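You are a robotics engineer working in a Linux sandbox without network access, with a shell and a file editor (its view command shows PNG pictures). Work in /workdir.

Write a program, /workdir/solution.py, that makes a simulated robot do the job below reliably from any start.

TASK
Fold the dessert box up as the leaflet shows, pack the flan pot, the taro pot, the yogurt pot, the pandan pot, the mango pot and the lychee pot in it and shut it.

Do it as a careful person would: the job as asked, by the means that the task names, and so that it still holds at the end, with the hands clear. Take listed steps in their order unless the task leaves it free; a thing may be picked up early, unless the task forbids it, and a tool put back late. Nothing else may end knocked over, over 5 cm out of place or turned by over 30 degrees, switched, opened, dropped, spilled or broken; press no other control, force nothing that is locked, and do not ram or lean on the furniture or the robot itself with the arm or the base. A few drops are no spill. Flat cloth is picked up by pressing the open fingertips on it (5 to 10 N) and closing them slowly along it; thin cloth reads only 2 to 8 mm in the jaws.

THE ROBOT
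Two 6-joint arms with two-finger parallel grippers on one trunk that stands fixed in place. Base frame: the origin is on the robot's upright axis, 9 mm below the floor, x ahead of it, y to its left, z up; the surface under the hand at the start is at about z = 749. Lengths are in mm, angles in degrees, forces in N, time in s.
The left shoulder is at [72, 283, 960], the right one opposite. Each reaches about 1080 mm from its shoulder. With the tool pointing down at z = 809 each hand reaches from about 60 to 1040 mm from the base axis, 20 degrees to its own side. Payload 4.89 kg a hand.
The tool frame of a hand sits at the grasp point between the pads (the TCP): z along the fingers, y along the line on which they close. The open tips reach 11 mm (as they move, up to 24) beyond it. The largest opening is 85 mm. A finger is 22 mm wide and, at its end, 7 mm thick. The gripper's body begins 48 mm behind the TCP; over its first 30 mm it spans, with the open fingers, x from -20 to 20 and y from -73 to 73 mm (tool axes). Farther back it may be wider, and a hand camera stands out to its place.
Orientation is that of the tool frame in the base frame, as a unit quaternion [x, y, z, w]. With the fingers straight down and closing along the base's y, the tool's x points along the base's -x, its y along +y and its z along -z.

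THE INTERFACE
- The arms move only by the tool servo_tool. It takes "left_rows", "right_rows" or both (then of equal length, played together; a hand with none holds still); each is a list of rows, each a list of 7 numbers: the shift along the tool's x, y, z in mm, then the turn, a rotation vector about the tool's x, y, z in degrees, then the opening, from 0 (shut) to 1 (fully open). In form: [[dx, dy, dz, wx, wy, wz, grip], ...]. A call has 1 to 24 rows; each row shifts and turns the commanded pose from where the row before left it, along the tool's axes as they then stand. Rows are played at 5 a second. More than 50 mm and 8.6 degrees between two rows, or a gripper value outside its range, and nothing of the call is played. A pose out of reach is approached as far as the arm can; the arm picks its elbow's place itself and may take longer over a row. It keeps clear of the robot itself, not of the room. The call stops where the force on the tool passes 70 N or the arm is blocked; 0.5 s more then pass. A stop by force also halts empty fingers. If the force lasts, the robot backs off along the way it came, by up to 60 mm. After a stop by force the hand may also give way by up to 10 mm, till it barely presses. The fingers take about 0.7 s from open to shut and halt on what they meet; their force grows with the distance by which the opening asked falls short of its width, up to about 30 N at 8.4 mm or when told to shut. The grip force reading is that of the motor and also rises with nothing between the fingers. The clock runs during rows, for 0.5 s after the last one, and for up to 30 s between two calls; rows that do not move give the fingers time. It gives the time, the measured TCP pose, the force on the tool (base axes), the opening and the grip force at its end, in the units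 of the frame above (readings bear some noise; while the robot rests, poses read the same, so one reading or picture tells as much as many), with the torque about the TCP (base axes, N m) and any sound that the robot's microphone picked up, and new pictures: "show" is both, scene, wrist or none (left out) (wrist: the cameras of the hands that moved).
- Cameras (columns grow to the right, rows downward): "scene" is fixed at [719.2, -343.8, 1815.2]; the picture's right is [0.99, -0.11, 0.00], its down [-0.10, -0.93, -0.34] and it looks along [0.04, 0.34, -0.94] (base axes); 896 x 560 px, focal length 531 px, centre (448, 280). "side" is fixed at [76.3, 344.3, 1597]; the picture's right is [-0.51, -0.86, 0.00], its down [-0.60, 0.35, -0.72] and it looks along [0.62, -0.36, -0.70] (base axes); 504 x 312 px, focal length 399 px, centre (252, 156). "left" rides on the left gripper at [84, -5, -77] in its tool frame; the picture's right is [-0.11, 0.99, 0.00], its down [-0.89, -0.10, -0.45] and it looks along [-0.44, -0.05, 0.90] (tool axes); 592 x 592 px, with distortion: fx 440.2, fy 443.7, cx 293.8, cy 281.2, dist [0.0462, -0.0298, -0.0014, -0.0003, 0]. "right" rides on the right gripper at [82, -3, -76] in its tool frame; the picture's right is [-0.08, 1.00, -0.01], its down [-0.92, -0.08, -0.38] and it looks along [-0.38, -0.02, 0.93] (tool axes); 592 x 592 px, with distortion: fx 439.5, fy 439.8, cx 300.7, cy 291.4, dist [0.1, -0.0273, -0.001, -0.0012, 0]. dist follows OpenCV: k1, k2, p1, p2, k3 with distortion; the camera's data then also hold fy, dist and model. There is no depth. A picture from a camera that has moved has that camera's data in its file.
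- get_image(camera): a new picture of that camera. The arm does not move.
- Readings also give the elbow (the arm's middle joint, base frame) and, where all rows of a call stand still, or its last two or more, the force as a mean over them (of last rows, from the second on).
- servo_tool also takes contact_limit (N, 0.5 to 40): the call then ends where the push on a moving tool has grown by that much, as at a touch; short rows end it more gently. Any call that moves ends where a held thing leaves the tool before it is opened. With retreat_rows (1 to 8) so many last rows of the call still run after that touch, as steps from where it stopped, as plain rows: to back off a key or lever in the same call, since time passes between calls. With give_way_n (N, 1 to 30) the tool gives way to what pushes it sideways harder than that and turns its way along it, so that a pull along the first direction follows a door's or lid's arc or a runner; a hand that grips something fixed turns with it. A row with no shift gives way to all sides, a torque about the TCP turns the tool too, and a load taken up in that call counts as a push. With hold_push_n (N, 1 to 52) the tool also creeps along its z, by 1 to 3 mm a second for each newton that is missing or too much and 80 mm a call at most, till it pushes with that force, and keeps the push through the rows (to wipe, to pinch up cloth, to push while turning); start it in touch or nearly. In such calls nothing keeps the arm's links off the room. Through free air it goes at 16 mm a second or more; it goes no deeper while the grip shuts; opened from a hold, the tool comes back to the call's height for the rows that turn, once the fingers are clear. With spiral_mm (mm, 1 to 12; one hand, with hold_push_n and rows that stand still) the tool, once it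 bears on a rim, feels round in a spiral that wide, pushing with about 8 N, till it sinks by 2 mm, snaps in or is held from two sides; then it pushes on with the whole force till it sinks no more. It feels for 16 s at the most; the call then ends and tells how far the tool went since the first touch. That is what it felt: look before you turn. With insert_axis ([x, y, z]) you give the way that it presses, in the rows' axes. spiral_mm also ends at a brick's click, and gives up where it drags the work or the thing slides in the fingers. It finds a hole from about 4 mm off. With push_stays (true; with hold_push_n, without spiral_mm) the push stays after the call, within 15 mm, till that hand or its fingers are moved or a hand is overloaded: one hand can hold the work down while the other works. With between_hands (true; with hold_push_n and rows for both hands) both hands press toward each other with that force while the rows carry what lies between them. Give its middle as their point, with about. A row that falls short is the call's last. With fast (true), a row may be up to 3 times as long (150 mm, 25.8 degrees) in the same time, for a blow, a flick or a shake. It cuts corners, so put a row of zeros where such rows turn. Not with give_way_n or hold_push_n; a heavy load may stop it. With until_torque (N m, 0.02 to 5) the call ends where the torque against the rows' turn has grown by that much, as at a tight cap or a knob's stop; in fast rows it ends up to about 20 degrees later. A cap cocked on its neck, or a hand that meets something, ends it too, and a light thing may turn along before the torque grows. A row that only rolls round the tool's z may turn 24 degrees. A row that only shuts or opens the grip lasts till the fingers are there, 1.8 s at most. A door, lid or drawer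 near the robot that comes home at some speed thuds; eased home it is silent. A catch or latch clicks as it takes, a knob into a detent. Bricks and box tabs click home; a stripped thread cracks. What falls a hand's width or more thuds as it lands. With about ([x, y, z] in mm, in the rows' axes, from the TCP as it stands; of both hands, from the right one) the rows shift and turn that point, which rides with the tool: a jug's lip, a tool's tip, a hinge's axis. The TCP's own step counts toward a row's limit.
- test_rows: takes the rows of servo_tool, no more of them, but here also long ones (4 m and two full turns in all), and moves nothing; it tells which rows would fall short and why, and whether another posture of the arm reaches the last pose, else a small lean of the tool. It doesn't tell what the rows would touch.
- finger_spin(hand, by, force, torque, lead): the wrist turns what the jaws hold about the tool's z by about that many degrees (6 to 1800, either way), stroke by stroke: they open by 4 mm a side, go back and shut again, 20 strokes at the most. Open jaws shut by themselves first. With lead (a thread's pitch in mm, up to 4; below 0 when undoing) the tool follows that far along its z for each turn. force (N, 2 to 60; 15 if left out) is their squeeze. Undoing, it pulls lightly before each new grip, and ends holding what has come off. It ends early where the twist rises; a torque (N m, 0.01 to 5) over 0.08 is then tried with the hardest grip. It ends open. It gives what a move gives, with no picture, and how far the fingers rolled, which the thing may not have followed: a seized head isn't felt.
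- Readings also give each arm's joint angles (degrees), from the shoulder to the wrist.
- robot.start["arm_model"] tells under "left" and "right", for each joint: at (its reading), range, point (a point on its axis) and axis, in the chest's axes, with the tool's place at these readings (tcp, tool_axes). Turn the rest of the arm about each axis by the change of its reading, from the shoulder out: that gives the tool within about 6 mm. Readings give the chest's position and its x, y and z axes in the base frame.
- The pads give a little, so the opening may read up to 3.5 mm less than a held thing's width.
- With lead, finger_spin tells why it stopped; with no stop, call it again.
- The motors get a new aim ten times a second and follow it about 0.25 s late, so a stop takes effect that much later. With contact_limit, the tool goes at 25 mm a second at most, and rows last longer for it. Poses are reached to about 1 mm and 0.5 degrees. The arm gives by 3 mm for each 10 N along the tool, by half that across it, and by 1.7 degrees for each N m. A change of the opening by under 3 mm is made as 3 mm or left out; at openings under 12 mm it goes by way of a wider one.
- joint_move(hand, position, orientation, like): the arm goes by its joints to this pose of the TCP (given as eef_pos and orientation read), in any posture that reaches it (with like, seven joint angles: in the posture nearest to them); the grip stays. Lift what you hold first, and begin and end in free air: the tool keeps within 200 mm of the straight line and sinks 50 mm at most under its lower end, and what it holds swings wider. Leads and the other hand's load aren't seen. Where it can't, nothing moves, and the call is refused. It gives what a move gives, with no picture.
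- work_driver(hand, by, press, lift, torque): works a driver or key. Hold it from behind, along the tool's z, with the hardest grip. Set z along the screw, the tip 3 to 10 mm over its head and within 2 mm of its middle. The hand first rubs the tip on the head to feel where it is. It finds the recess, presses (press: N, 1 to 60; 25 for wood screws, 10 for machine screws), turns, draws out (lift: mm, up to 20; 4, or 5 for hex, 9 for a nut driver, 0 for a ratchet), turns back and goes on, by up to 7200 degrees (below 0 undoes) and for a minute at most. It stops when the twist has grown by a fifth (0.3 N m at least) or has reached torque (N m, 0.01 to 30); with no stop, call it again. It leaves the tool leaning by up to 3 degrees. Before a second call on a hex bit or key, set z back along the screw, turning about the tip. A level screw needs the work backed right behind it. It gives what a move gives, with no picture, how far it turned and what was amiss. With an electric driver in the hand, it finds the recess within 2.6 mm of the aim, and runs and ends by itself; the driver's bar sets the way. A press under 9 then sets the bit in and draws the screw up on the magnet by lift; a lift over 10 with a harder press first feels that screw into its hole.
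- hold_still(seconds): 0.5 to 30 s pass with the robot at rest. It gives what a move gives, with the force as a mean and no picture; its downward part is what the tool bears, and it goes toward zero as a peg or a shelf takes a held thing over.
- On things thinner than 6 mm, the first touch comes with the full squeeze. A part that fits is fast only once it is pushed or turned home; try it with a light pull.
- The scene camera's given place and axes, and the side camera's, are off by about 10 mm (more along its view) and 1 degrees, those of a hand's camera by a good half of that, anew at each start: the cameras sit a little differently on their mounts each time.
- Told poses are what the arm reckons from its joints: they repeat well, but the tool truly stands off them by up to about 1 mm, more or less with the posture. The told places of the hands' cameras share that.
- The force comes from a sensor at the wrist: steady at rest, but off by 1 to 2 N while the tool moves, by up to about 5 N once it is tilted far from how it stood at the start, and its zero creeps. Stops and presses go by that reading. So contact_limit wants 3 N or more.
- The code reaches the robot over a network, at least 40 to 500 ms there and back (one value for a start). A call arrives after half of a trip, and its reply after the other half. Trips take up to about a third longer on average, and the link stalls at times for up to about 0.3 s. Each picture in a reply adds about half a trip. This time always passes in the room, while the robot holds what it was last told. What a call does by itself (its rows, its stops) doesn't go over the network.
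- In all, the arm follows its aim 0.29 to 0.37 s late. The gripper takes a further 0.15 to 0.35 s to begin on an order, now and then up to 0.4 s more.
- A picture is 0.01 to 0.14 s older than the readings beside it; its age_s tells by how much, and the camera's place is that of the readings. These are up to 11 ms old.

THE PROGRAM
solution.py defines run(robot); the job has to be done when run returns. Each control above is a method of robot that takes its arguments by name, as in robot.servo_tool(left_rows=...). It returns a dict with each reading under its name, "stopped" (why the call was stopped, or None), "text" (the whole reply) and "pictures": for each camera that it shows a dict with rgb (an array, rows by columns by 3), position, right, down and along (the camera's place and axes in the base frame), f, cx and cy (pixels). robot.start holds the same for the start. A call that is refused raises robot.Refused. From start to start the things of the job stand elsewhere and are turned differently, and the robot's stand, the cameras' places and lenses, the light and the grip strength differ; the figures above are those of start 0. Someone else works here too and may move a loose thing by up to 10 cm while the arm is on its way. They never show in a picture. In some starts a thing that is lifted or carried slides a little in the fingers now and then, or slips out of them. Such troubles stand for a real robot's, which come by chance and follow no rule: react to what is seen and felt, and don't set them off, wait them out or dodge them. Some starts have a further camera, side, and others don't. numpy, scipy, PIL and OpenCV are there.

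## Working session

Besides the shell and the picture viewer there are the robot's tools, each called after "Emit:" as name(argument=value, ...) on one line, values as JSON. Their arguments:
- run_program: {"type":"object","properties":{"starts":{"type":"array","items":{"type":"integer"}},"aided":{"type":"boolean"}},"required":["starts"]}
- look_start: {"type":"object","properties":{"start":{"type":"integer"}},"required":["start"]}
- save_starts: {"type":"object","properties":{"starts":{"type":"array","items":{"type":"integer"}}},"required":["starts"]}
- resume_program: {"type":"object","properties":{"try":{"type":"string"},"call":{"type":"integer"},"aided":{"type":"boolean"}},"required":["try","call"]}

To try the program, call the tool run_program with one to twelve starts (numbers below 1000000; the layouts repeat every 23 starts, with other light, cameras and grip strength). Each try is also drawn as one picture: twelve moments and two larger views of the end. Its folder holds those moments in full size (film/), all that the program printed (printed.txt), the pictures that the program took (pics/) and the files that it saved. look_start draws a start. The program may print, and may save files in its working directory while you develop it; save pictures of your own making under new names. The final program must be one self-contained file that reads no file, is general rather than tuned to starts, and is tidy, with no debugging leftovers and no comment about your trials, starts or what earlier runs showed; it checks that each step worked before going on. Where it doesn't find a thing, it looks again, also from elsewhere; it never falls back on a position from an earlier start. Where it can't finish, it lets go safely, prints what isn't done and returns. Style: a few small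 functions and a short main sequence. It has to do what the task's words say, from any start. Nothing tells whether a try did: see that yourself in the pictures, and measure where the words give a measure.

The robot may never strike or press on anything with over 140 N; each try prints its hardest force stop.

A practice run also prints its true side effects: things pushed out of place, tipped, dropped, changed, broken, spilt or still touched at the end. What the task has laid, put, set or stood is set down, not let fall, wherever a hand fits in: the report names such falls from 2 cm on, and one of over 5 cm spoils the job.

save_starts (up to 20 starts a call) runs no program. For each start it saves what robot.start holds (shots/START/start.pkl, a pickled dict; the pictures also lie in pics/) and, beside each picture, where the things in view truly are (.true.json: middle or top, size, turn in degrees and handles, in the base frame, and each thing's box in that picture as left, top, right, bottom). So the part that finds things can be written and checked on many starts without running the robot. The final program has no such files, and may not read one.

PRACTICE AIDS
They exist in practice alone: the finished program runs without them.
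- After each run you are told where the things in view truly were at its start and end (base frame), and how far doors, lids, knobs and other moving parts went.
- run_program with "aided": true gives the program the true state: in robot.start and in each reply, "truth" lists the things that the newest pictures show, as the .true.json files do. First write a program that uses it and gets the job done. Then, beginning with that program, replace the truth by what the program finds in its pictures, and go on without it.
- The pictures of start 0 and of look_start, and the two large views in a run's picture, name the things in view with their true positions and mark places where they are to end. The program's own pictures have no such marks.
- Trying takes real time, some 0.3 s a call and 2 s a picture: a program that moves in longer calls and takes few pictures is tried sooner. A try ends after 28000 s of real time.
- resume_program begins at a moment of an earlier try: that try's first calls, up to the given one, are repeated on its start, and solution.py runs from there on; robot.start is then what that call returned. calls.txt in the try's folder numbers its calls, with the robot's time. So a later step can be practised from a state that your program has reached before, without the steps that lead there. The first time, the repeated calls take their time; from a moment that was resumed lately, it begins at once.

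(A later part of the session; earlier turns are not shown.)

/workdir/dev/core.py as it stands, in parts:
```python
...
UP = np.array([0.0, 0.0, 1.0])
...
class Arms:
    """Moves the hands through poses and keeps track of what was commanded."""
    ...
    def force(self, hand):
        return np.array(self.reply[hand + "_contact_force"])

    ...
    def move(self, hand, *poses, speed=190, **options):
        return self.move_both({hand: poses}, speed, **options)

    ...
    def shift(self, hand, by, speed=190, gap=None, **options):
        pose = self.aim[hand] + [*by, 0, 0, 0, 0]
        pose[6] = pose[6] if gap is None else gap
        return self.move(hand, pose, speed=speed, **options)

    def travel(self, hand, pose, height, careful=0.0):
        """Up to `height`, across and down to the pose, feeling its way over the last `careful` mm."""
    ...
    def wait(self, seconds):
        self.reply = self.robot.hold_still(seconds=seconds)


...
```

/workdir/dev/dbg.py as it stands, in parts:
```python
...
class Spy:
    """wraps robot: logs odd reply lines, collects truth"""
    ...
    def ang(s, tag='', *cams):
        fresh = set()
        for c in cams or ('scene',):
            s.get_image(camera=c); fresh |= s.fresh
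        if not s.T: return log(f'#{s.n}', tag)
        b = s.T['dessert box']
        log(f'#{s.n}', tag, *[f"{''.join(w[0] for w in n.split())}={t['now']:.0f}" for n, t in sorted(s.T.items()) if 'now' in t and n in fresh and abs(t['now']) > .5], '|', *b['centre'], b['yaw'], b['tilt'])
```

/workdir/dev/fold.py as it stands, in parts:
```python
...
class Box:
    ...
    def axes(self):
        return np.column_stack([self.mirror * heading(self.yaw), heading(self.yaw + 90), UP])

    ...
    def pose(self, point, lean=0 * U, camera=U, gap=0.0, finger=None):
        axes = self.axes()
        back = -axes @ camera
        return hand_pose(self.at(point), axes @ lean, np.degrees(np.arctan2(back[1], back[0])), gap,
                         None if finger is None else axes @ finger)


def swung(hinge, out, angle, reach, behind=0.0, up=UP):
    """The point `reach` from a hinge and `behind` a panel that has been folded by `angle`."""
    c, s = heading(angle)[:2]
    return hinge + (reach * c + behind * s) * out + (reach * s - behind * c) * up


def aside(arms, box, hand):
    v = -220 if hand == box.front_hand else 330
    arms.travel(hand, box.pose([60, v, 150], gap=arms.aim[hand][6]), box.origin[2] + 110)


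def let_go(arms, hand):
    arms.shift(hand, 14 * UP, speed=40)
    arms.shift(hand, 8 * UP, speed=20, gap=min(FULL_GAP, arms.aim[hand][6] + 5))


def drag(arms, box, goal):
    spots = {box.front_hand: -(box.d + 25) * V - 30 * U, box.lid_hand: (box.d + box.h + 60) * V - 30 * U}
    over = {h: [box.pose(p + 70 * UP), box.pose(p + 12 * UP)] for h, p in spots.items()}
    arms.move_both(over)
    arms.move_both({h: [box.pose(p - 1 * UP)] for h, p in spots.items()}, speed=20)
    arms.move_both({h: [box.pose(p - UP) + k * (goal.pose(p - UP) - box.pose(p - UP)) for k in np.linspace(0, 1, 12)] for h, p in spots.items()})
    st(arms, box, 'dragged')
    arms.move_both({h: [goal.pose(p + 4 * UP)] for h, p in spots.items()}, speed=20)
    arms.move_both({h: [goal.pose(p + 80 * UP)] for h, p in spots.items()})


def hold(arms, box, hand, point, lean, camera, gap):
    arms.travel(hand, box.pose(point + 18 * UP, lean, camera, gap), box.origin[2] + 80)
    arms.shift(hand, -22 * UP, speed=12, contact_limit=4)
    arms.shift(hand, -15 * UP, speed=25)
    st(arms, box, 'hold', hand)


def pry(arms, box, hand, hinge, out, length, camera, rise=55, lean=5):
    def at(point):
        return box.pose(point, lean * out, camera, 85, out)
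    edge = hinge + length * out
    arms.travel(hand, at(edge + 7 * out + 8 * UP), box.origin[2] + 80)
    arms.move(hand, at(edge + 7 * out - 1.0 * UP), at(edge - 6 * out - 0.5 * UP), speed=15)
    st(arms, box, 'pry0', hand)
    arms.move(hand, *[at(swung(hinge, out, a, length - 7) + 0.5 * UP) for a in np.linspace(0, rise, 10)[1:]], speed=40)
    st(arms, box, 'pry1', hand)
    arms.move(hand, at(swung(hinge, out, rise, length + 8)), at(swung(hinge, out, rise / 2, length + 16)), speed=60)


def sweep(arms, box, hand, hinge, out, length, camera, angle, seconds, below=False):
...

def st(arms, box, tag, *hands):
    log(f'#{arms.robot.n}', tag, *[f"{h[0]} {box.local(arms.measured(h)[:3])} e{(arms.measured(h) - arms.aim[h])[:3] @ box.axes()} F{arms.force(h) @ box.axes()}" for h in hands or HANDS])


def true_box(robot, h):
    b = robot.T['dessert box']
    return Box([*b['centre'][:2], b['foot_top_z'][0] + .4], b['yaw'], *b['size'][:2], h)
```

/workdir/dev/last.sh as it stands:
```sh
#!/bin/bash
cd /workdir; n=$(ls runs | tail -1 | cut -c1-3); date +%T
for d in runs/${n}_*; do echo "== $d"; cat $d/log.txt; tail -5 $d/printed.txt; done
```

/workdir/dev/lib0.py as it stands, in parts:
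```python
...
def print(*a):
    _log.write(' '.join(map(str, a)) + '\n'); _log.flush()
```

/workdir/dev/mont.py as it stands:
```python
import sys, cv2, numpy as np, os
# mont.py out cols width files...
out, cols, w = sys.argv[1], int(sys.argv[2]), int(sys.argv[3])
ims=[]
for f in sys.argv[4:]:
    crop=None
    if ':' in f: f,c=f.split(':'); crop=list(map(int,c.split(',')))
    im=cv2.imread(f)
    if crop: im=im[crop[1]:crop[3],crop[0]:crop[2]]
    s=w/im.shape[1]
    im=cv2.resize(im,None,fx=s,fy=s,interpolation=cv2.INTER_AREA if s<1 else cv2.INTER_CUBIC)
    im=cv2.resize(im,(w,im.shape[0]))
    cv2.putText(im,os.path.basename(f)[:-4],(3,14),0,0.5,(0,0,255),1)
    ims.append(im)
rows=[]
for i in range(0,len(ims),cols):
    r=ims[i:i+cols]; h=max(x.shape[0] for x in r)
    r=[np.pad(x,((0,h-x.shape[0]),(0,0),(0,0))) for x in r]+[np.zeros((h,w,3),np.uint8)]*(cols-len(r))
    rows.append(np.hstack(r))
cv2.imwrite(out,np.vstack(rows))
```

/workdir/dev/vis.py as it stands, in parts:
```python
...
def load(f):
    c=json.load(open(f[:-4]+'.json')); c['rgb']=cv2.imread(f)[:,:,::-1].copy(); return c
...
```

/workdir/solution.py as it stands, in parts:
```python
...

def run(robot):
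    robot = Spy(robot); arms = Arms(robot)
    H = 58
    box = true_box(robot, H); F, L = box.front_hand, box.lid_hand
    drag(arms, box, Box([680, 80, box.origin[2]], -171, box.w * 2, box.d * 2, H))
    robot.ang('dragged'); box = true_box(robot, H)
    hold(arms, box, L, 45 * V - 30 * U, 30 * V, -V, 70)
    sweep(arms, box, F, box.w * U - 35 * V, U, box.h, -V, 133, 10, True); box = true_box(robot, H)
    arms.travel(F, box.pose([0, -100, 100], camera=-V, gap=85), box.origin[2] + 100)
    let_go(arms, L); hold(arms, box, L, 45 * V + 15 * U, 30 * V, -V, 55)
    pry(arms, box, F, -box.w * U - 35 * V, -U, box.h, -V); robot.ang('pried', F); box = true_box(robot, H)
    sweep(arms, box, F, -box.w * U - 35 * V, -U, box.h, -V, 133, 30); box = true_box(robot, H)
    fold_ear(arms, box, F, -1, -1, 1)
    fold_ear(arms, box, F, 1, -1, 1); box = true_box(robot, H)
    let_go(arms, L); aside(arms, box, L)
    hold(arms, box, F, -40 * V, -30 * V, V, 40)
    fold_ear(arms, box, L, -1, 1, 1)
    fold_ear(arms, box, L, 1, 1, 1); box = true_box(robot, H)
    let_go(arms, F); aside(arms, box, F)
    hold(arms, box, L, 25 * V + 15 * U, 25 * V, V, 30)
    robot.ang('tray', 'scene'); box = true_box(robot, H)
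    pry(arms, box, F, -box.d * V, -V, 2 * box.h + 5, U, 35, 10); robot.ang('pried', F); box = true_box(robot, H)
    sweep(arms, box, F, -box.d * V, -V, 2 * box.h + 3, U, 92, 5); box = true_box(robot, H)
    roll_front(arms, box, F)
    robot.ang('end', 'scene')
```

View /workdir/start0/pics/000_scene.png

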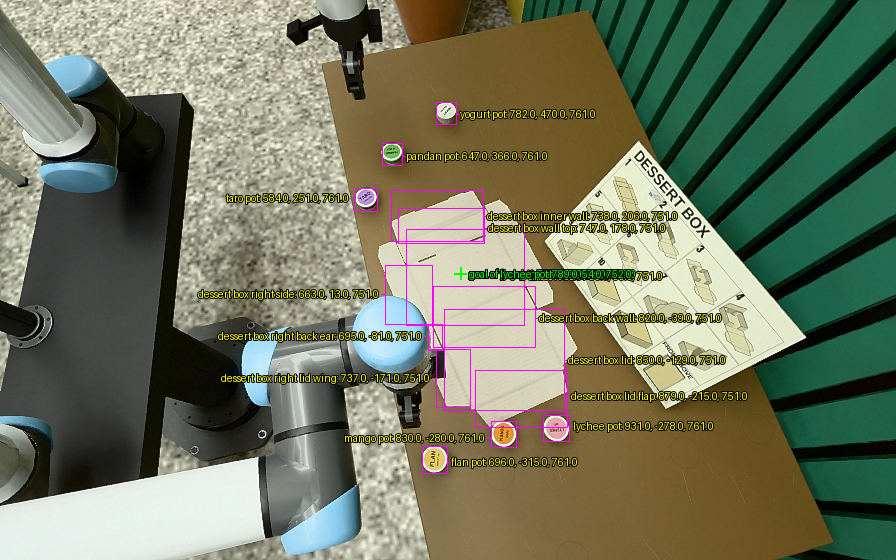

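View /workdir/runs/014_start5/film.png

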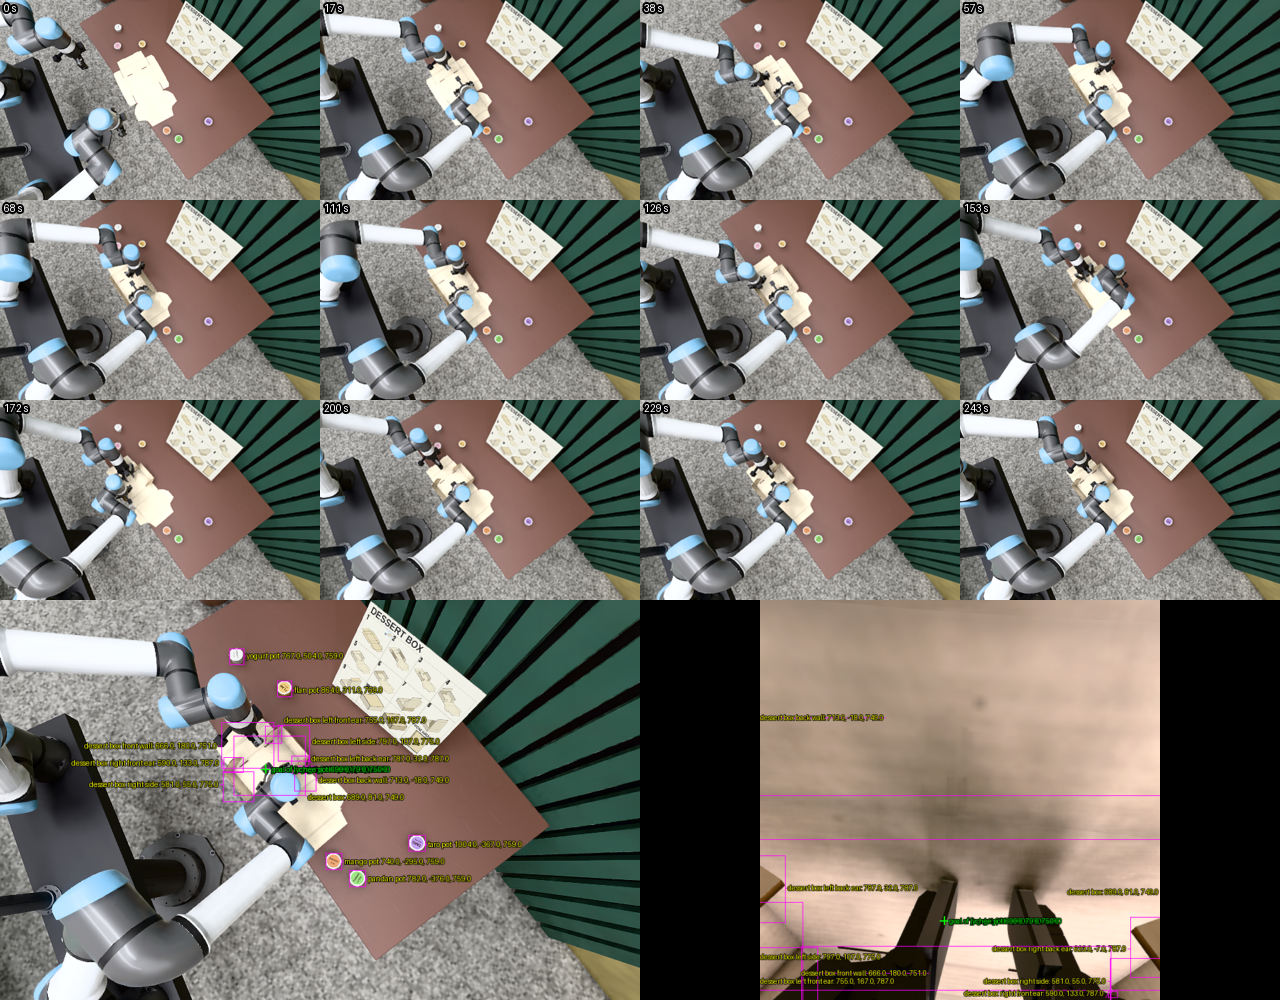

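```bash
cd /workdir && head -24 runs/012_start5/log.txt; echo; head -24 runs/013_start5/log.txt; sed -n 1,8p runs/014_start5/calls.txt; grep -n "hold(\|sweep(" runs/012_start5/solution.py runs/013_start5/solution.py | cut -c1-170; python3 -c "
import json
t=json.load(open('shots/5/pics/000_scene.true.json'))
t=t['things'] if isinstance(t,dict) else t
for x in t:
    if 'pot' not in x['name'] or 'flan' in x['name']: print(x)
" | cut -c1-420
```

```text
#3 hold l [ 233.8 -152.7  270.2] e[ 0.8 -0.   0.4] F[ 0.2 -0.1 -0.2] r [-0.1 44.9  9. ] e[-0.2 -0.2 14.2] F[ 5.6  1.8 28. ]
#6 dragged l [ 233.7 -152.4  270.2] e[0.6 0.3 0.4] F[0.  0.  0.2] r [30.9 41.3  8.4] e[-3.6  1.3 13.6] F[ 0.8  4.3 26.8]
#7 dragged | 717.0 89.0 749.0 -176.0 0
#9 sweep l [ 54.6 -24.9  47.2] e[4.2 0.1 5.2] F[14.7 -0.6 12.6]
#10 folded rbe=-43 rs=121 | 718.0 88.0 749.0 -176.0 0
#11 waited l [ 53.2 -25.   46.6] e[ 2.8 -0.   4.6] F[11.1 -0.4 10.6]
#13 released rbe=-27 rs=70 | 718.0 87.0 749.0 -177.0 0
#15 pry0 l [-137.3  -26.4    4.9] e[-3.4 -1.4  1.9] F[-12.1  -2.5   0. ]
#16 pry1 l [-120.7  -26.8   43.6] e[-2.8 -1.8  3.5] F[-8.1 -3.5  2.8]
#18 pried ls=17 rbe=-27 rs=70 | 716.0 88.0 749.0 -176.0 0
   >>#19 left hand out of reach, approached as far as the arm can: row 2 (row 2: joint 3 at its end (1 is at the shoulder); short by 4.0 mm and 2.0 degrees)
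   >>#20 left hand out of reach, approached as far as the arm can: row 2 (row 2: joint 3 at its end (1 is at the shoulder); short by 7.0 mm and 2.0 degrees)
#20 sweep l [-143.2  -25.7   20.6] e[0. 0. 0.] F[-0.5 -1.1  0.8]
#21 folded ls=17 rbe=-27 rs=70 | 716.0 88.0 749.0 -176.0 0
#22 waited l [-143.2  -25.7   20.7] e[0.  0.  0.1] F[-0.4 -0.7  0.9]
#24 released ls=55 rbe=-27 rs=70 | 709.0 87.0 749.0 -175.0 0
#26 ear l [-81.2 -30.5  16.3] e[0.7 0.1 0.3] F[ 0.7 -0.2  0.1]
#27 folded lfe=166 ls=50 rbe=-27 rs=70 | 710.0 87.0 749.0 -175.0 0
#30 released lfe=92 ls=49 rs=70 | 710.0 87.0 749.0 -175.0 0
   >>#31 stopped in row 10 (left hand): the force on the tool passed its limit at 143 N (the readings are from after the stop); the commanded pose is now the measured one
   >>#32 stopped in row 5 (left hand): the force on the tool passed its limit at 77 N (the readings are from after the stop); the commanded pose is now the measured one
#32 ear l [123.8 -94.8  49.3] e[0. 0. 0.] F[ 1.8 -1.4  9.6]
#33 folded bw=-1 fw=1 ls=49 rbe=-27 rs=82 | 711.0 87.0 749.0 -176.0 1
#36 released lfe=91 ls=49 rbe=-27 rfe=1 rs=72 wt=1 | 744.0 40.0 749.0 160.0 0

#3 hold r [-0.8 44.9  2. ] e[-0.7 -0.3 14.3] F[ 6.8  4.6 28.4]
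#5 dragged l [ 233.  -152.7  270. ] e[-0.   0.   0.2] F[-0.4 -0.2  0.3] r [57.5 49.2  1.8] e[-1.3 -0.2  3.1] F[-2.7  0.2  5.9]
#7 dragged | 694.0 83.0 749.0 -175.0 0
#11 hold r [-30.9  44.8   7.2] e[-0.6 -0.3 14.2] F[ 3.3  1.9 28.2]
#13 sweep l [ 44.3 -34.6  42.5] e[0.7 0.4 2. ] F[2.  1.1 2.5]
#14 folded rs=128 | 695.0 83.0 749.0 -175.0 0
#15 waited l [ 44.2 -34.8  42.2] e[0.6 0.2 1.7] F[1.5 0.9 2.6]
#17 released rs=76 | 695.0 83.0 749.0 -175.0 0
   >>#19 stopped in row 3 (right hand): the held thing left the tool; the commanded pose is now the measured one
1 3.0 s servo_tool
2 4.5 s servo_tool
3 7.7 s servo_tool
4 8.9 s servo_tool
5 10.1 s servo_tool
6 10.2 s get_image
7 14.6 s servo_tool
8 16.6 s servo_tool
runs/012_start5/solution.py:186:def hold(arms, box, hand, point, lean, camera, gap):
runs/012_start5/solution.py:205:def sweep(arms, box, hand, hinge, out, length, camera, angle, seconds, below=False):
runs/012_start5/solution.py:251:    hold(arms, box, L, 45 * V, 40 * V, -V, 85)
runs/012_start5/solution.py:257:    sweep(arms, box, F, box.w * U - 25 * V, U, box.h, -V, 133, 5, True)
runs/012_start5/solution.py:259:    sweep(arms, box, F, -box.w * U - 25 * V, -U, box.h, -V, 133, 30)
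runs/013_start5/solution.py:194:def hold(arms, box, hand, point, lean, camera, gap):
runs/013_start5/solution.py:213:def sweep(arms, box, hand, hinge, out, length, camera, angle, seconds, below=False):
runs/013_start5/solution.py:281:    hold(arms, box, L, 45 * V, 0 * V, V, 85)
runs/013_start5/solution.py:288:    hold(arms, box, L, 45 * V - 30 * U, 30 * V, -V, 70)
runs/013_start5/solution.py:289:    sweep(arms, box, F, box.w * U - 35 * V, U, box.h, -V, 133, 10, True); box = true_box(robot, H)
runs/013_start5/solution.py:291:    hold(arms, box, L, 45 * V + 15 * U, 30 * V, -V, 55)
runs/013_start5/solution.py:293:    sweep(arms, box, F, -box.w * U - 35 * V, -U, box.h, -V, 133, 30); box = true_box(robot, H)
runs/013_start5/solution.py:297:    hold(arms, box, F, -40 * V, -30 * V, V, 40)
runs/013_start5/solution.py:301:    hold(arms, box, L, 25 * V + 15 * U, 25 * V, V, 30)
runs/013_start5/solution.py:304:    sweep(arms, box, F, -box.d * V, -V, 2 * box.h + 3, U, 92, 5); box = true_box(robot, H)
{'name': 'dessert box', 'centre': [745.0, 86.0, 749.0], 'size': [197.0, 146.0, 3.0], 'yaw': -179.0, 'tilt': 0, 'foot_top_z': [747.0, 750.0], 'box': [346, 180, 446, 268]}
{'name': 'flan pot', 'centre': [864.0, 311.0, 759.0], 'size': [50.0, 50.0, 25.0], 'yaw': 110.0, 'tilt': 0, 'foot_top_z': [747.0, 772.0], 'box': [388, 113, 408, 135]}
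{'name': 'dessert box inside', 'top': [745.0, 84.0, 750.0], 'size': [170.0, 109.0], 'yaw': -179.0}
{'name': 'dessert box right lid wing', 'centre': [631.0, -118.0, 749.0], 'handles': [[612.0, -131.0, 749.0]], 'moves': 'turns', 'axis': [-0.01, 1.0, 0.0], 'pivot': [653.0, -114.0, 749.0], 'now': 0.0, 'shut_open': [90.0, 0.0], 'box': [377, 290, 410, 339]}
{'name': 'dessert box right back ear', 'centre': [619.0, -15.0, 749.0], 'handles': [[623.0, -37.0, 749.0]], 'moves': 'turns', 'axis': [-1.0, -0.01, 0.0], 'pivot': [617.0, 15.0, 749.0], 'now': 0.0, 'shut_open': [90.0, 0.0], 'box': [352, 268, 382, 297]}
{'name': 'dessert box right front ear', 'centre': [616.0, 184.0, 749.0], 'handles': [[621.0, 207.0, 749.0]], 'moves': 'turns', 'axis': [1.0, 0.01, 0.0], 'pivot': [616.0, 154.0, 749.0], 'now': -0.0, 'shut_open': [90.0, 0.0], 'box': [319, 197, 346, 228]}
{'name': 'dessert box lid', 'centre': [747.0, -113.0, 749.0], 'moves': 'turns', 'axis': [-1.0, -0.01, 0.0], 'pivot': [746.0, -45.0, 749.0], 'now': -0.0, 'shut_open': [90.0, 0.0], 'box': [385, 252, 482, 339]}
{'name': 'dessert box lid flap', 'centre': [748.0, -205.0, 749.0], 'handles': [[748.0, -222.0, 749.0]], 'moves': 'turns', 'axis': [-1.0, -0.01, 0.0], 'pivot': [748.0, -181.0, 749.0], 'now': 0.0, 'shut_open': [90.0, 0.0], 'box': [414, 302, 486, 354]}
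{'name': 'dessert box right side', 'centre': [617.0, 85.0, 749.0], 'moves': 'turns', 'axis': [-0.01, 1.0, 0.0], 'pivot': [646.0, 85.0, 749.0], 'now': -0.0, 'shut_open': [90.0, 0.0], 'box': [326, 217, 372, 278]}
{'name': 'dessert box back wall', 'centre': [746.0, -16.0, 749.0], 'moves': 'turns', 'axis': [-1.0, -0.01, 0.0], 'pivot': [746.0, 13.0, 749.0], 'now': -0.0, 'shut_open': [90.0, 0.0], 'box': [373, 231, 457, 289]}
{'name': 'dessert box inner wall', 'centre': [743.0, 252.0, 749.0], 'handles': [[743.0, 272.0, 749.0]], 'moves': 'turns', 'axis': [1.0, 0.01, 0.0], 'pivot': [743.0, 223.0, 749.0], 'now': -0.0, 'shut_open': [90.0, 0.0], 'box': [328, 142, 405, 193]}
```

```bash
cd /workdir && python3 - <<'EOF'
s=open('dev/fold.py').read()
head=s[:s.index('def aside(')]
tail=s[s.index('def st(arms'):]
drag=s[s.index('def drag('):s.index('def hold(')]
new='''def aside(arms, box, hand):
    v = -220 if hand == box.front_hand else 330
    arms.travel(hand, box.pose([60, v, 150], gap=arms.aim[hand][6]), box.origin[2] + 110)


def let_go(arms, hand):
    top = arms.aim[hand] + [0, 0, 30, 0, 0, 0, 0]
    if not arms.move(hand, top, speed=50):
        arms.move(hand, top)


def hold(arms, box, hand, point, lean, gap):
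    end = -V if hand == box.front_hand else V
    arms.travel(hand, box.pose(point + 25 * UP, lean * end, end, gap), box.origin[2] + 85)
    arms.shift(hand, -33 * UP, speed=40)
    st(arms, box, 'hold', hand)


def press_on_table(arms, hand):
    free = arms.force(hand)[2]
    arms.shift(hand, -9 * UP, speed=25)
    for _ in range(4):
        missing = 5 - (arms.force(hand)[2] - free)
        if abs(missing) < 2:
            return
        arms.shift(hand, -0.45 * missing * UP, speed=25)


def lay_over(arms, box, hand, hinge, out, length, camera, angle, seconds, overhangs=False, rise=40):
    def at(fold, reach):
        lean = np.interp(fold, [10, 70], [40 if overhangs else 9, 9])
        gap = np.interp(fold, [50, 130], [60 if overhangs else 85, 30])
        return box.pose(swung(hinge + 1.5 * UP, out, fold, reach, 1.5), lean * out, camera, gap, out)
    def arc(first, last):
        return [at(a, length - np.interp(a, [30, 80], [7, 12])) for a in np.linspace(first, last, 2 + int(abs(last - first) / 9))]
    def slide_under():
        start = at(0, length + 8) + [0, 0, 8, 0, 0, 0, 0]
        arms.move(hand, start, speed=80)
        press_on_table(arms, hand); st(arms, box, 'table', hand)
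        arms.shift(hand, box.axes() @ out * -16, speed=25); st(arms, box, 'pry0', hand)
    arms.travel(hand, at(0, length + 12) + [0, 0, 25, 0, 0, 0, 0], box.origin[2] + 85)
    if overhangs:
        arms.move(hand, at(-12, length + 10), at(-12, length - 7), speed=60)
    else:
        slide_under()
        arms.move(hand, *arc(0, rise), speed=40); st(arms, box, 'pry1', hand)
        arms.move(hand, at(rise, length + 8), at(rise / 2, length + 12), speed=60); st(arms, box, 'free', hand); arms.robot.ang('pried', hand)
        slide_under()
    arms.move(hand, *arc(0, angle), speed=50); st(arms, box, 'sweep', hand); arms.robot.ang('folded', hand)
    arms.wait(seconds)
    arms.move(hand, *arc(angle, angle / 2), speed=100); arms.robot.ang('released', hand)


def fold_ear(arms, box, hand, side, end, last=18):
    inward = -side * U
    hinge = side * box.w * U + end * (box.d - 3.5) * V + (box.h - 30) * UP
    def at(inside, beyond, gap=34):
        return box.pose(hinge + inside * inward + beyond * end * V, 0 * V, end * V, gap, inward)
    arms.travel(hand, at(-28, 36), box.origin[2] + 85, 36)
    arms.move(hand, at(16, 36), at(25, 22), at(25, 0), at(23, -22), at(last, -24, last + 3), speed=50)
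    st(arms, box, 'ear', hand); arms.robot.ang('folded', hand)
    arms.move(hand, at(25, 22), at(16, 36), speed=70)
    arms.robot.ang('released', hand)


def roll_front(arms, box, hand):
    foot = -15 * U - box.d * V + 1.5 * UP
    top = foot + (box.h - 0.7) * UP
    def at(point, lean=25, gap=85):
        return box.pose(point, -lean * V, U, gap, V)
    arms.travel(hand, at(foot - 125 * V + 48 * UP), box.origin[2] + 130)
    arms.move(hand, at(foot - 5 * V + 46 * UP), speed=60); st(arms, box, 'up', hand); arms.robot.ang('up', hand)
    arms.wait(3)
    over = [at(swung(top, -V, a, 35 + (a - 90) / 25, 4 - (a - 90) / 40)) for a in np.linspace(90, 180, 8)]
    arms.move(hand, at(foot - 12 * V + 50 * UP), at(top - 12 * V + 35 * UP), *over, speed=40); st(arms, box, 'over', hand); arms.robot.ang('over', hand)
    for a in (180, 200, 220, 240, 258):
        tip, lean = swung(top + 7 * V, -V, a, 32, 1.5), (270 - a) / 4
        gap = (tip[1] + box.d + 2) / np.cos(np.radians(lean))
        arms.move(hand, at(tip, lean, gap), speed=20); st(arms, box, f'down {a} {gap:.0f} {arms.gap(hand)}', hand); arms.robot.ang('down', hand)
    arms.move(hand, box.pose(top + 3.5 * V - 32 * UP, 0 * V, U, 14), speed=20); arms.robot.ang('14', hand)
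    arms.shift(hand, 0 * UP, gap=0); st(arms, box, f'pinch {arms.gap(hand)}', hand); arms.robot.ang('pinch', hand)


'''
open('dev/fold.py','w').write(head+drag+new+tail)
open('dev/e5.py','w').write('''

def run(robot):
    robot = Spy(robot); arms = Arms(robot)
    H = 58
    robot.ang('start')
    box = true_box(robot, H); F, L = box.front_hand, box.lid_hand
    hold(arms, box, L, 50 * V - 25 * U, 22, 60)
    lay_over(arms, box, F, box.w * U - 45 * V, U, box.h, -V, 170, 5, True); box = true_box(robot, H)
    arms.travel(F, box.pose([0, -100, 100], camera=-V, gap=85), box.origin[2] + 100)
    let_go(arms, L); hold(arms, box, L, 50 * V + 15 * U, 22, 50)
    lay_over(arms, box, F, -box.w * U - 45 * V, -U, box.h, -V, 170, 1); box = true_box(robot, H)
    fold_ear(arms, box, F, -1, -1)
    fold_ear(arms, box, F, 1, -1); box = true_box(robot, H)
    let_go(arms, L); aside(arms, box, L)
    hold(arms, box, F, -30 * V, 20, 30)
    fold_ear(arms, box, L, -1, 1)
    fold_ear(arms, box, L, 1, 1); box = true_box(robot, H)
    let_go(arms, F); aside(arms, box, F)
    hold(arms, box, L, 35 * V, 22, 30)
    robot.ang('tray', 'scene'); box = true_box(robot, H)
    lay_over(arms, box, F, -box.d * V, -V, 2 * box.h + 5, U, 92, 2, rise=35); box = true_box(robot, H)
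    roll_front(arms, box, F)
    robot.ang('end', 'scene')
''')
EOF
cat dev/core.py dev/dbg.py dev/fold.py dev/e5.py > solution.py
```

```text
(no output)
```

Emit:
resume_program(try="014_start5", call=6, aided=true)

```text
start 5: the program crashed; ended at 77 s after 34 calls; force stops 0; side effects: flan box is still touched; flan box left front ear is still touched; picture: runs/015_start5/film.png
truly, at the start (base frame, mm): dessert box middle [745.0, 86.0, 749.0], turned -179.0 degrees; flan pot middle [864.0, 311.0, 759.0], turned 110.0 degrees; dessert box inside top [745.0, 84.0, 750.0], turned -179.0 degrees; taro pot middle [1004.0, -367.0, 759.0], turned 124.0 degrees; yogurt pot middle [767.0, 504.0, 759.0], turned -109.0 degrees; pandan pot middle [782.0, -376.0, 759.0], turned 27.0 degrees; mango pot middle [740.0, -295.0, 759.0], turned -49.0 degrees; lychee pot middle [705.0, 376.0, 759.0], turned 24.0 degrees; dessert box right lid wing middle [631.0, -118.0, 749.0], turned to 0.0 degrees (shut 90.0, open 0.0); dessert box right back ear middle [619.0, -15.0, 749.0], turned to 0.0 degrees (shut 90.0, open 0.0); dessert box right front ear middle [616.0, 184.0, 749.0], turned to -0.0 degrees (shut 90.0, open 0.0); dessert box lid middle [747.0, -113.0, 749.0], turned to -0.0 degrees (shut 90.0, open 0.0); dessert box lid flap middle [748.0, -205.0, 749.0], turned to 0.0 degrees (shut 90.0, open 0.0); dessert box right side middle [617.0, 85.0, 749.0], turned to -0.0 degrees (shut 90.0, open 0.0); dessert box back wall middle [746.0, -16.0, 749.0], turned to -0.0 degrees (shut 90.0, open 0.0); dessert box inner wall middle [743.0, 252.0, 749.0], turned to -0.0 degrees (shut 90.0, open 0.0)
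truly, at the end (base frame, mm): dessert box middle [690.0, 82.0, 749.0], turned -173.0 degrees; flan pot middle [864.0, 311.0, 759.0], turned 110.0 degrees; dessert box inside top [690.0, 81.0, 750.0], turned -173.0 degrees; taro pot middle [1004.0, -367.0, 759.0], turned 124.0 degrees; yogurt pot middle [767.0, 504.0, 759.0], turned -109.0 degrees; pandan pot middle [782.0, -376.0, 759.0], turned 27.0 degrees; mango pot middle [740.0, -295.0, 759.0], turned -49.0 degrees; lychee pot middle [705.0, 376.0, 759.0], turned 24.0 degrees; dessert box back wall middle [703.0, -19.0, 749.0], turned to 0.0 degrees (shut 90.0, open 0.0); dessert box left front ear middle [796.0, 192.0, 775.0], turned to -33.8 degrees (shut 90.0, open 0.0); dessert box right side middle [594.0, 70.0, 778.0], turned to 93.8 degrees (shut 90.0, open 0.0); dessert box right back ear middle [587.0, -23.0, 779.0], turned to -41.8 degrees (shut 90.0, open 0.0); dessert box left side middle [792.0, 96.0, 777.0], turned to 81.9 degrees (shut 90.0, open 0.0); dessert box left back ear middle [821.0, 5.0, 775.0], turned to -35.0 degrees (shut 90.0, open 0.0); dessert box lid middle [716.0, -115.0, 749.0], turned to -0.0 degrees (shut 90.0, open 0.0); dessert box front wall middle [677.0, 184.0, 749.0], turned to 0.0 degrees (shut 90.0, open 0.0)
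truly, parts that move: dessert box right lid wing turns from 90 (shut) to 0 (open) degrees: 0 at the start, 0 to 0 on the way, 0 at the end; dessert box right back ear turns from 90 (shut) to 0 (open) degrees: 0 at the start, -75.4 to 0 on the way, -41.8 at the end; dessert box right front ear turns from 90 (shut) to 0 (open) degrees: -0 at the start, -75.4 to -0 on the way, -41.8 at the end; dessert box lid turns from 90 (shut) to 0 (open) degrees: -0 at the start, -0.1 to -0 on the way, -0 at the end; dessert box lid flap turns from 90 (shut) to 0 (open) degrees: 0 at the start, 0 to 0 on the way, 0 at the end; dessert box right side turns from 90 (shut) to 0 (open) degrees: -0 at the start, -0 to 160.2 on the way, 93.8 at the end; dessert box back wall turns from 90 (shut) to 0 (open) degrees: -0 at the start, -0 to 0.1 on the way, 0 at the end; dessert box inner wall turns from 90 (shut) to 0 (open) degrees: -0 at the start, -0 to -0 on the way, 0 at the end
Traceback (most recent call last):
  File "solution.py", line 302, in run
    fold_ear(arms, box, F, -1, -1)
    ~~~~~~~~^^^^^^^^^^^^^^^^^^^^^^
  File "solution.py", line 258, in fold_ear
    arms.travel(hand, at(-28, 36), box.origin[2] + 85, 36)
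    ~~~~~~~~~~~^^^^^^^^^^^^^^^^^^^^^^^^^^^^^^^^^^^^^^^^^^^
  File "solution.py", line 114, in travel
    raise Trouble(f"the {hand} hand did not get to its place")
<run_path>.Trouble: the left hand did not get to its place
```

```bash
cd /workdir && dev/last.sh
```

```text
03:44:44
== runs/015_start5
#1 start | 689.0 82.0 749.0 -173.0 0
#3 hold r [-26.1  49.4   5.5] e[-1.1 -0.6 13.5] F[ 4.6  0.  28.2]
#6 sweep l [ 39.5 -44.3  19.7] e[0.8 0.7 6.4] F[ 4.  -0.4 13.8]
#7 folded rbe=-74 rfe=-74 rs=160 | 690.0 82.0 749.0 -173.0 0
#10 released rbe=-42 rfe=-42 rs=94 | 690.0 82.0 749.0 -173.0 0
   >>#12 stopped in row 3 (right hand): the held thing left the tool; the commanded pose is now the measured one
#15 hold r [14.3 50.1  5.8] e[-0.7  0.1 13.8] F[ 4.   1.2 29.2]
#19 table l [-123.6  -45.2    7. ] e[-1.1 -0.2  2.3] F[ 0.  -0.6  3.9]
#20 pry0 l [-111.8  -47.1    6.9] e[-5.3 -2.1  2.2] F[-13.9  -2.9   0.6]
#21 pry1 l [-100.   -46.8   41. ] e[-4.2 -1.8  1.8] F[-8.8 -4.5  2.3]
#22 free l [-123.3  -45.5   31.1] e[-0.5 -0.5  0.4] F[ 0.8 -0.4  0.3]
#23 pried ls=13 rbe=-42 rs=94 | 689.0 82.0 749.0 -173.0 0
#26 table l [-122.8  -45.     7.3] e[-0.3 -0.   3. ] F[ 0.4 -0.5  3.7]
#27 pry0 l [-110.   -45.5    7.2] e[-3.5 -0.5  2.9] F[-9.4  0.1  1.6]
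#28 sweep l [-45.  -44.6  26.9] e[-6.4  0.4 13.6] F[-10.2  -2.   22.5]
#29 folded lbe=-33 lfe=-33 ls=149 rbe=-42 rs=94 | 690.0 82.0 749.0 -173.0 0
#32 released lbe=-35 lfe=-35 ls=86 rbe=-42 rs=94 | 690.0 82.0 749.0 -173.0 0
    arms.travel(hand, at(-28, 36), box.origin[2] + 85, 36)
    ~~~~~~~~~~~^^^^^^^^^^^^^^^^^^^^^^^^^^^^^^^^^^^^^^^^^^^
  File "solution.py", line 114, in travel
    raise Trouble(f"the {hand} hand did not get to its place")
<run_path>.Trouble: the left hand did not get to its place
```

```bash
cd /workdir && sed -i 's/-V, 170, 5, True/-V, 141, 6, True/; s/-V, 170, 1)/-V, 137, 6)/' dev/e5.py && sed -i 's/arms.travel(hand, at(-28, 36)/arms.travel(hand, at(-42, 36)/' dev/fold.py && cat dev/core.py dev/dbg.py dev/fold.py dev/e5.py > solution.py
```

```text
(no output)
```

Emit:
resume_program(try="014_start5", call=6, aided=true)

```text
start 5: the program ran to its end; ended at 215 s after 109 calls; force stops 0; side effects: flan box is still touched; picture: runs/016_start5/film.png
truly, at the start (base frame, mm): dessert box middle [745.0, 86.0, 749.0], turned -179.0 degrees; flan pot middle [864.0, 311.0, 759.0], turned 110.0 degrees; dessert box inside top [745.0, 84.0, 750.0], turned -179.0 degrees; taro pot middle [1004.0, -367.0, 759.0], turned 124.0 degrees; yogurt pot middle [767.0, 504.0, 759.0], turned -109.0 degrees; pandan pot middle [782.0, -376.0, 759.0], turned 27.0 degrees; mango pot middle [740.0, -295.0, 759.0], turned -49.0 degrees; lychee pot middle [705.0, 376.0, 759.0], turned 24.0 degrees; dessert box right lid wing middle [631.0, -118.0, 749.0], turned to 0.0 degrees (shut 90.0, open 0.0); dessert box right back ear middle [619.0, -15.0, 749.0], turned to 0.0 degrees (shut 90.0, open 0.0); dessert box right front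 ear middle [616.0, 184.0, 749.0], turned to -0.0 degrees (shut 90.0, open 0.0); dessert box lid middle [747.0, -113.0, 749.0], turned to -0.0 degrees (shut 90.0, open 0.0); dessert box lid flap middle [748.0, -205.0, 749.0], turned to 0.0 degrees (shut 90.0, open 0.0); dessert box right side middle [617.0, 85.0, 749.0], turned to -0.0 degrees (shut 90.0, open 0.0); dessert box back wall middle [746.0, -16.0, 749.0], turned to -0.0 degrees (shut 90.0, open 0.0); dessert box inner wall middle [743.0, 252.0, 749.0], turned to -0.0 degrees (shut 90.0, open 0.0)
truly, at the end (base frame, mm): dessert box middle [745.0, 45.0, 749.0], turned -176.0 degrees; flan pot middle [864.0, 311.0, 759.0], turned 110.0 degrees; dessert box inside top [746.0, 44.0, 750.0], turned -176.0 degrees; taro pot middle [1004.0, -367.0, 759.0], turned 124.0 degrees; yogurt pot middle [767.0, 504.0, 759.0], turned -109.0 degrees; pandan pot middle [782.0, -376.0, 759.0], turned 27.0 degrees; mango pot middle [740.0, -302.0, 759.0], turned -52.0 degrees; lychee pot middle [705.0, 376.0, 759.0], turned 24.0 degrees; dessert box back wall middle [752.0, -57.0, 749.0], turned to 0.0 degrees (shut 90.0, open 0.0); dessert box front wall middle [739.0, 147.0, 749.0], turned to -0.0 degrees (shut 90.0, open 0.0); dessert box wall top middle [737.0, 179.0, 749.0], turned to 0.2 degrees (shut 90.0, open 0.0); dessert box left front ear middle [842.0, 151.0, 777.0], turned to -0.7 degrees (shut 90.0, open 0.0); dessert box left side middle [848.0, 52.0, 777.0], turned to 80.8 degrees (shut 90.0, open 0.0); dessert box right side middle [642.0, 38.0, 777.0], turned to 79.3 degrees (shut 90.0, open 0.0); dessert box inner wall middle [735.0, 211.0, 749.0], turned to 0.4 degrees (shut 90.0, open 0.0); dessert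 box left back ear middle [855.0, -47.0, 777.0], turned to -0.7 degrees (shut 90.0, open 0.0)
truly, parts that move: dessert box right lid wing turns from 90 (shut) to 0 (open) degrees: 0 at the start, 0 to 0 on the way, 0 at the end; dessert box right back ear turns from 90 (shut) to 0 (open) degrees: 0 at the start, -2.5 to 1.4 on the way, 1.4 at the end; dessert box right front ear turns from 90 (shut) to 0 (open) degrees: -0 at the start, -2.5 to 2.7 on the way, -1.4 at the end; dessert box lid turns from 90 (shut) to 0 (open) degrees: -0 at the start, -0 to -0 on the way, -0 at the end; dessert box lid flap turns from 90 (shut) to 0 (open) degrees: 0 at the start, 0 to 0 on the way, 0 at the end; dessert box right side turns from 90 (shut) to 0 (open) degrees: -0 at the start, -0 to 135.7 on the way, 79.3 at the end; dessert box back wall turns from 90 (shut) to 0 (open) degrees: -0 at the start, -0.1 to -0 on the way, 0 at the end; dessert box inner wall turns from 90 (shut) to 0 (open) degrees: -0 at the start, -0 to 1.2 on the way, 0.4 at the end
```

```bash
cd /workdir && dev/last.sh
```

```text
03:51:30
== runs/016_start5
#1 start | 689.0 82.0 749.0 -173.0 0
#3 hold r [-26.5  49.6   5.6] e[-1.5 -0.4 13.6] F[ 6.6  0.5 31.1]
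#6 sweep l [ 50.  -44.8  36.3] e[1.1 0.2 2.4] F[ 2.5 -0.4  4.2]
#7 folded rbe=-1 rfe=-1 rs=135 | 690.0 81.0 749.0 -173.0 0
#10 released rbe=-1 rfe=-1 rs=79 | 690.0 81.0 749.0 -173.0 0
   >>#12 stopped in row 3 (right hand): the held thing left the tool; the commanded pose is now the measured one
#15 hold r [14.3 49.7  5.9] e[-0.7 -0.3 13.9] F[ 4.2  0.8 27.4]
#18 table l [-123.6  -44.9    7.1] e[-1.   0.1  1.4] F[-0.2  0.1  3.8]
#19 pry0 l [-111.9  -46.8    6.8] e[-5.4 -1.8  1.1] F[-12.9  -2.5   1.1]
#20 pry1 l [-100.   -46.8   40.7] e[-4.2 -1.8  1.5] F[-8.8 -4.   1.9]
#21 free l [-122.9  -44.7   30.7] e[-0.1  0.3  0. ] F[-0.  -0.2  0.4]
#22 pried ls=13 rbe=-1 rs=79 | 689.0 81.0 749.0 -173.0 0
#25 table l [-123.6  -44.8    6.7] e[-1.   0.2  2.1] F[-0.8 -0.2  5. ]
#26 pry0 l [-109.6  -45.1    6.9] e[-3.1 -0.1  2.3] F[-6.3 -0.   3.5]
#27 sweep l [-52.  -44.5  38.7] e[-0.9  0.5  2.3] F[-1.5  0.1  3.5]
#28 folded ls=132 rbe=-1 rs=79 | 689.0 81.0 749.0 -173.0 0
#31 released ls=77 rbe=-1 rs=79 | 689.0 81.0 749.0 -173.0 0
#34 ear l [-91.8 -45.6  28.4] e[-0.8 -0.1  0.4] F[-2.3  0.2  1. ]
#35 folded lbe=-1 lfe=-1 ls=131 rbe=-1 rs=79 wt=1 | 689.0 82.0 749.0 -173.0 0
#37 released iw=1 lbe=-1 ls=130 rbe=-1 rs=79 wt=1 | 689.0 82.0 749.0 -173.0 0
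#40 ear l [ 90.7 -45.7  28.2] e[-0.3 -0.2  0.2] F[ 3.5 -1.2  2.1]
#41 folded lbe=-1 ls=78 rbe=-1 rfe=1 rs=119 wt=1 | 691.0 81.0 749.0 -174.0 0
#43 released iw=1 lbe=-1 ls=78 rbe=-1 rfe=2 rs=119 wt=1 | 692.0 81.0 749.0 -174.0 0
   >>#44 stopped in row 3 (right hand): the held thing left the tool; the commanded pose is now the measured one
#48 hold l [ -0.4 -30.4   5.6] e[-0.4 -0.4 13.6] F[ 7.9 -1.9 30. ]
   >>#51 stopped in row 15 (left hand): the held thing left the tool; the commanded pose is now the measured one
#51 ear r [-91.5  48.7  32.8] e[0. 0. 0.] F[ 1.8 -0.8  7.1]
#52 folded iw=1 lbe=-4 lfe=-4 ls=137 rfe=2 rs=79 wt=1 | 721.0 80.0 749.0 -178.0 0
#54 released iw=1 lbe=-6 lfe=-6 ls=138 rfe=1 rs=79 wt=1 | 740.0 38.0 749.0 180.0 0
#57 ear r [90.8 47.3 24. ] e[-0.2  1.8 -4. ] F[ 0.5 -0.1  0.2]
#58 folded iw=1 lfe=-1 ls=81 rbe=1 rfe=-2 rs=79 wt=1 | 743.0 45.0 749.0 -177.0 0
#60 released iw=1 lfe=-1 rbe=1 rfe=-1 rs=79 wt=1 | 744.0 45.0 749.0 -177.0 0
#64 hold r [-1.3 36.1  5.8] e[-1.3  1.1 13.8] F[ 7.   2.6 33.5]
#65 tray lbe=-1 lfe=-1 ls=81 rbe=1 rs=79 | 744.0 45.0 749.0 -177.0 0
#72 table l [  -2.1 -162.3   10.5] e[-2.1 -2.3 14.2] F[ 0.1  0.1 -0.8]
#73 pry0 l [  -2.4 -146.9   10.7] e[-2.4 -2.9 14.4] F[ 0.1 -0.6 -0.4]
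#74 pry1 l [  -1.3 -127.5   86.5] e[-1.3 -2.7 14.5] F[ 0.3 -0.2 -0.7]
#75 free l [  -1.4 -161.    61.5] e[-1.4 -2.6 14.8] F[ 0.1 -0.1  0. ]
#76 pried lbe=-1 ls=81 rbe=1 rs=79 | 745.0 45.0 749.0 -176.0 0
#82 table l [  -2.4 -162.7   10.9] e[-2.4 -2.7 14.7] F[ 0.1 -0.4  0.1]
#83 pry0 l [  -1.7 -146.9   10.6] e[-1.7 -2.9 14.4] F[ 0.5 -0.7 -0.2]
#84 sweep l [ -1.3 -45.  130.1] e[-1.3 -2.  15.2] F[ 0.2 -0.  -0.2]
#85 folded lbe=-1 lfe=-1 ls=81 rbe=1 rs=79 | 745.0 45.0 749.0 -176.0 0
#88 released lbe=-1 ls=81 rbe=1 rs=79 | 745.0 45.0 749.0 -176.0 0
#90 up l [ -16.5 -119.    44.2] e[-1.5 -2.4 14.6] F[ 0.9 -1.1 -1. ]
#91 up lbe=-1 lfe=-1 ls=81 rs=79 | 745.0 45.0 749.0 -176.0 0
#93 over l [-16.4 -74.8  57.4] e[-1.4 -1.8 14.8] F[ 1.4 -0.7 -0.2]
#94 over lbe=-1 lfe=-1 ls=81 rs=79 | 745.0 45.0 749.0 -176.0 0
#95 down 180 44 44.8 l [-16.3 -56.6  67.5] e[-1.3 -2.1 15.7] F[ 1.  -0.5 -0.6]
#96 down lbe=-1 lfe=-1 ls=81 rbe=1 rs=79 | 745.0 45.0 749.0 -176.0 0
#97 down 200 42 42.2 l [-16.6 -57.   58.6] e[-1.6 -1.8 15.6] F[ 0.7 -0.2 -0.9]
#98 down lbe=-1 lfe=-1 ls=81 rbe=1 rs=79 | 745.0 45.0 749.0 -176.0 0
#99 down 220 35 36.1 l [-16.4 -59.8  51.1] e[-1.4 -2.  15.6] F[ 1.  -0.3 -0.2]
#100 down lbe=-1 lfe=-1 ls=81 rbe=1 rs=79 | 745.0 45.0 749.0 -176.0 0
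#101 down 240 27 27.0 l [-16.1 -63.9  45.5] e[-1.1 -2.  15.4] F[ 0.1  0.2 -0.2]
#102 down lbe=-1 lfe=-1 ls=81 rbe=1 rs=79 | 745.0 45.0 749.0 -176.0 0
#103 down 258 17 16.7 l [-16.2 -68.4  42.3] e[-1.2 -1.9 15. ] F[-0.1  0.5  0.3]
#104 down lbe=-1 lfe=-1 ls=81 rs=79 | 745.0 45.0 749.0 -176.0 0
#106 14 lbe=-1 lfe=-1 ls=81 rs=79 | 745.0 45.0 749.0 -176.0 0
#107 pinch 0.0 l [-16.3 -70.9  42. ] e[-1.3 -1.4 15.2] F[0.1 0.5 0.3]
#108 pinch lbe=-1 lfe=-1 ls=81 rs=79 | 745.0 45.0 749.0 -176.0 0
#109 end lbe=-1 lfe=-1 ls=81 rs=79 | 745.0 45.0 749.0 -176.0 0
```

```bash
cd /workdir && sed -n '1,10p;34,42p' runs/016_start5/calls.txt; wc -l runs/016_start5/calls.txt; python3 dev/mont.py tmp/a.png 4 400 $(ls runs/016_start5/pics/*_left.png | sed -n '6,9p')
```

```text
1 3.0 s servo_tool
2 4.5 s servo_tool
3 7.7 s servo_tool
4 8.9 s servo_tool
5 10.1 s servo_tool
6 10.2 s get_image
7 10.4 s get_image
8 14.6 s servo_tool
9 17.2 s servo_tool
10 21.7 s servo_tool
34 67.1 s get_image
35 73.8 s hold_still
36 76.4 s servo_tool
37 76.5 s get_image
38 78.3 s servo_tool
39 80.7 s servo_tool
40 85.1 s servo_tool
41 85.2 s get_image
42 87.2 s servo_tool
115 runs/016_start5/calls.txt
```

View /workdir/tmp/a.png

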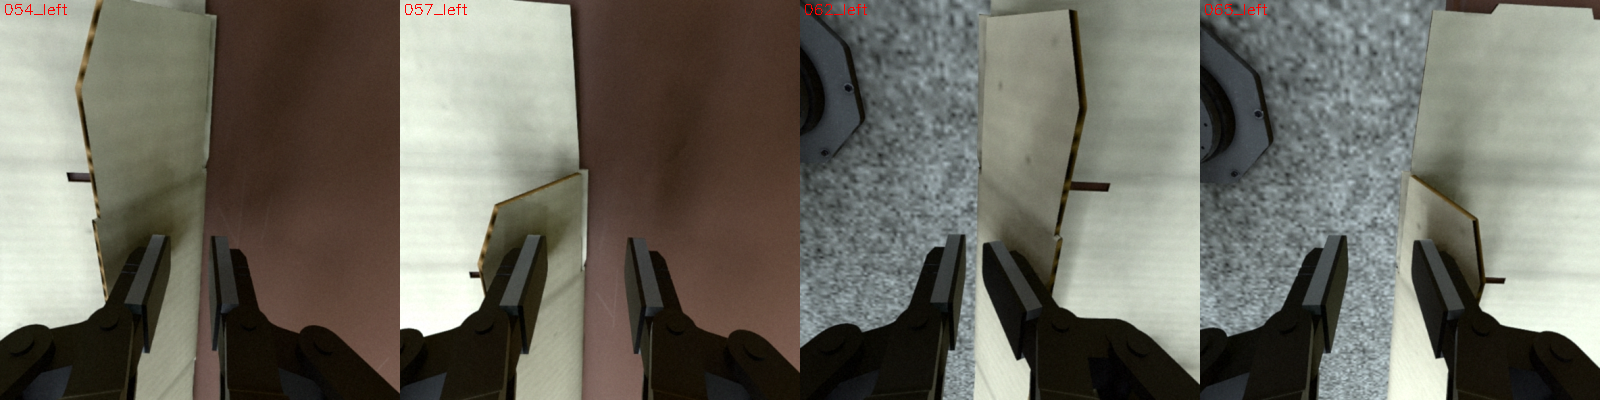

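```bash
cd /workdir
ls runs | tail -3; python3 dev/mont.py tmp/a.png 2 592 runs/016_start5/pics/062_left.png runs/016_start5/pics/065_left.png
```

```text
014_start5
015_start5
016_start5
```

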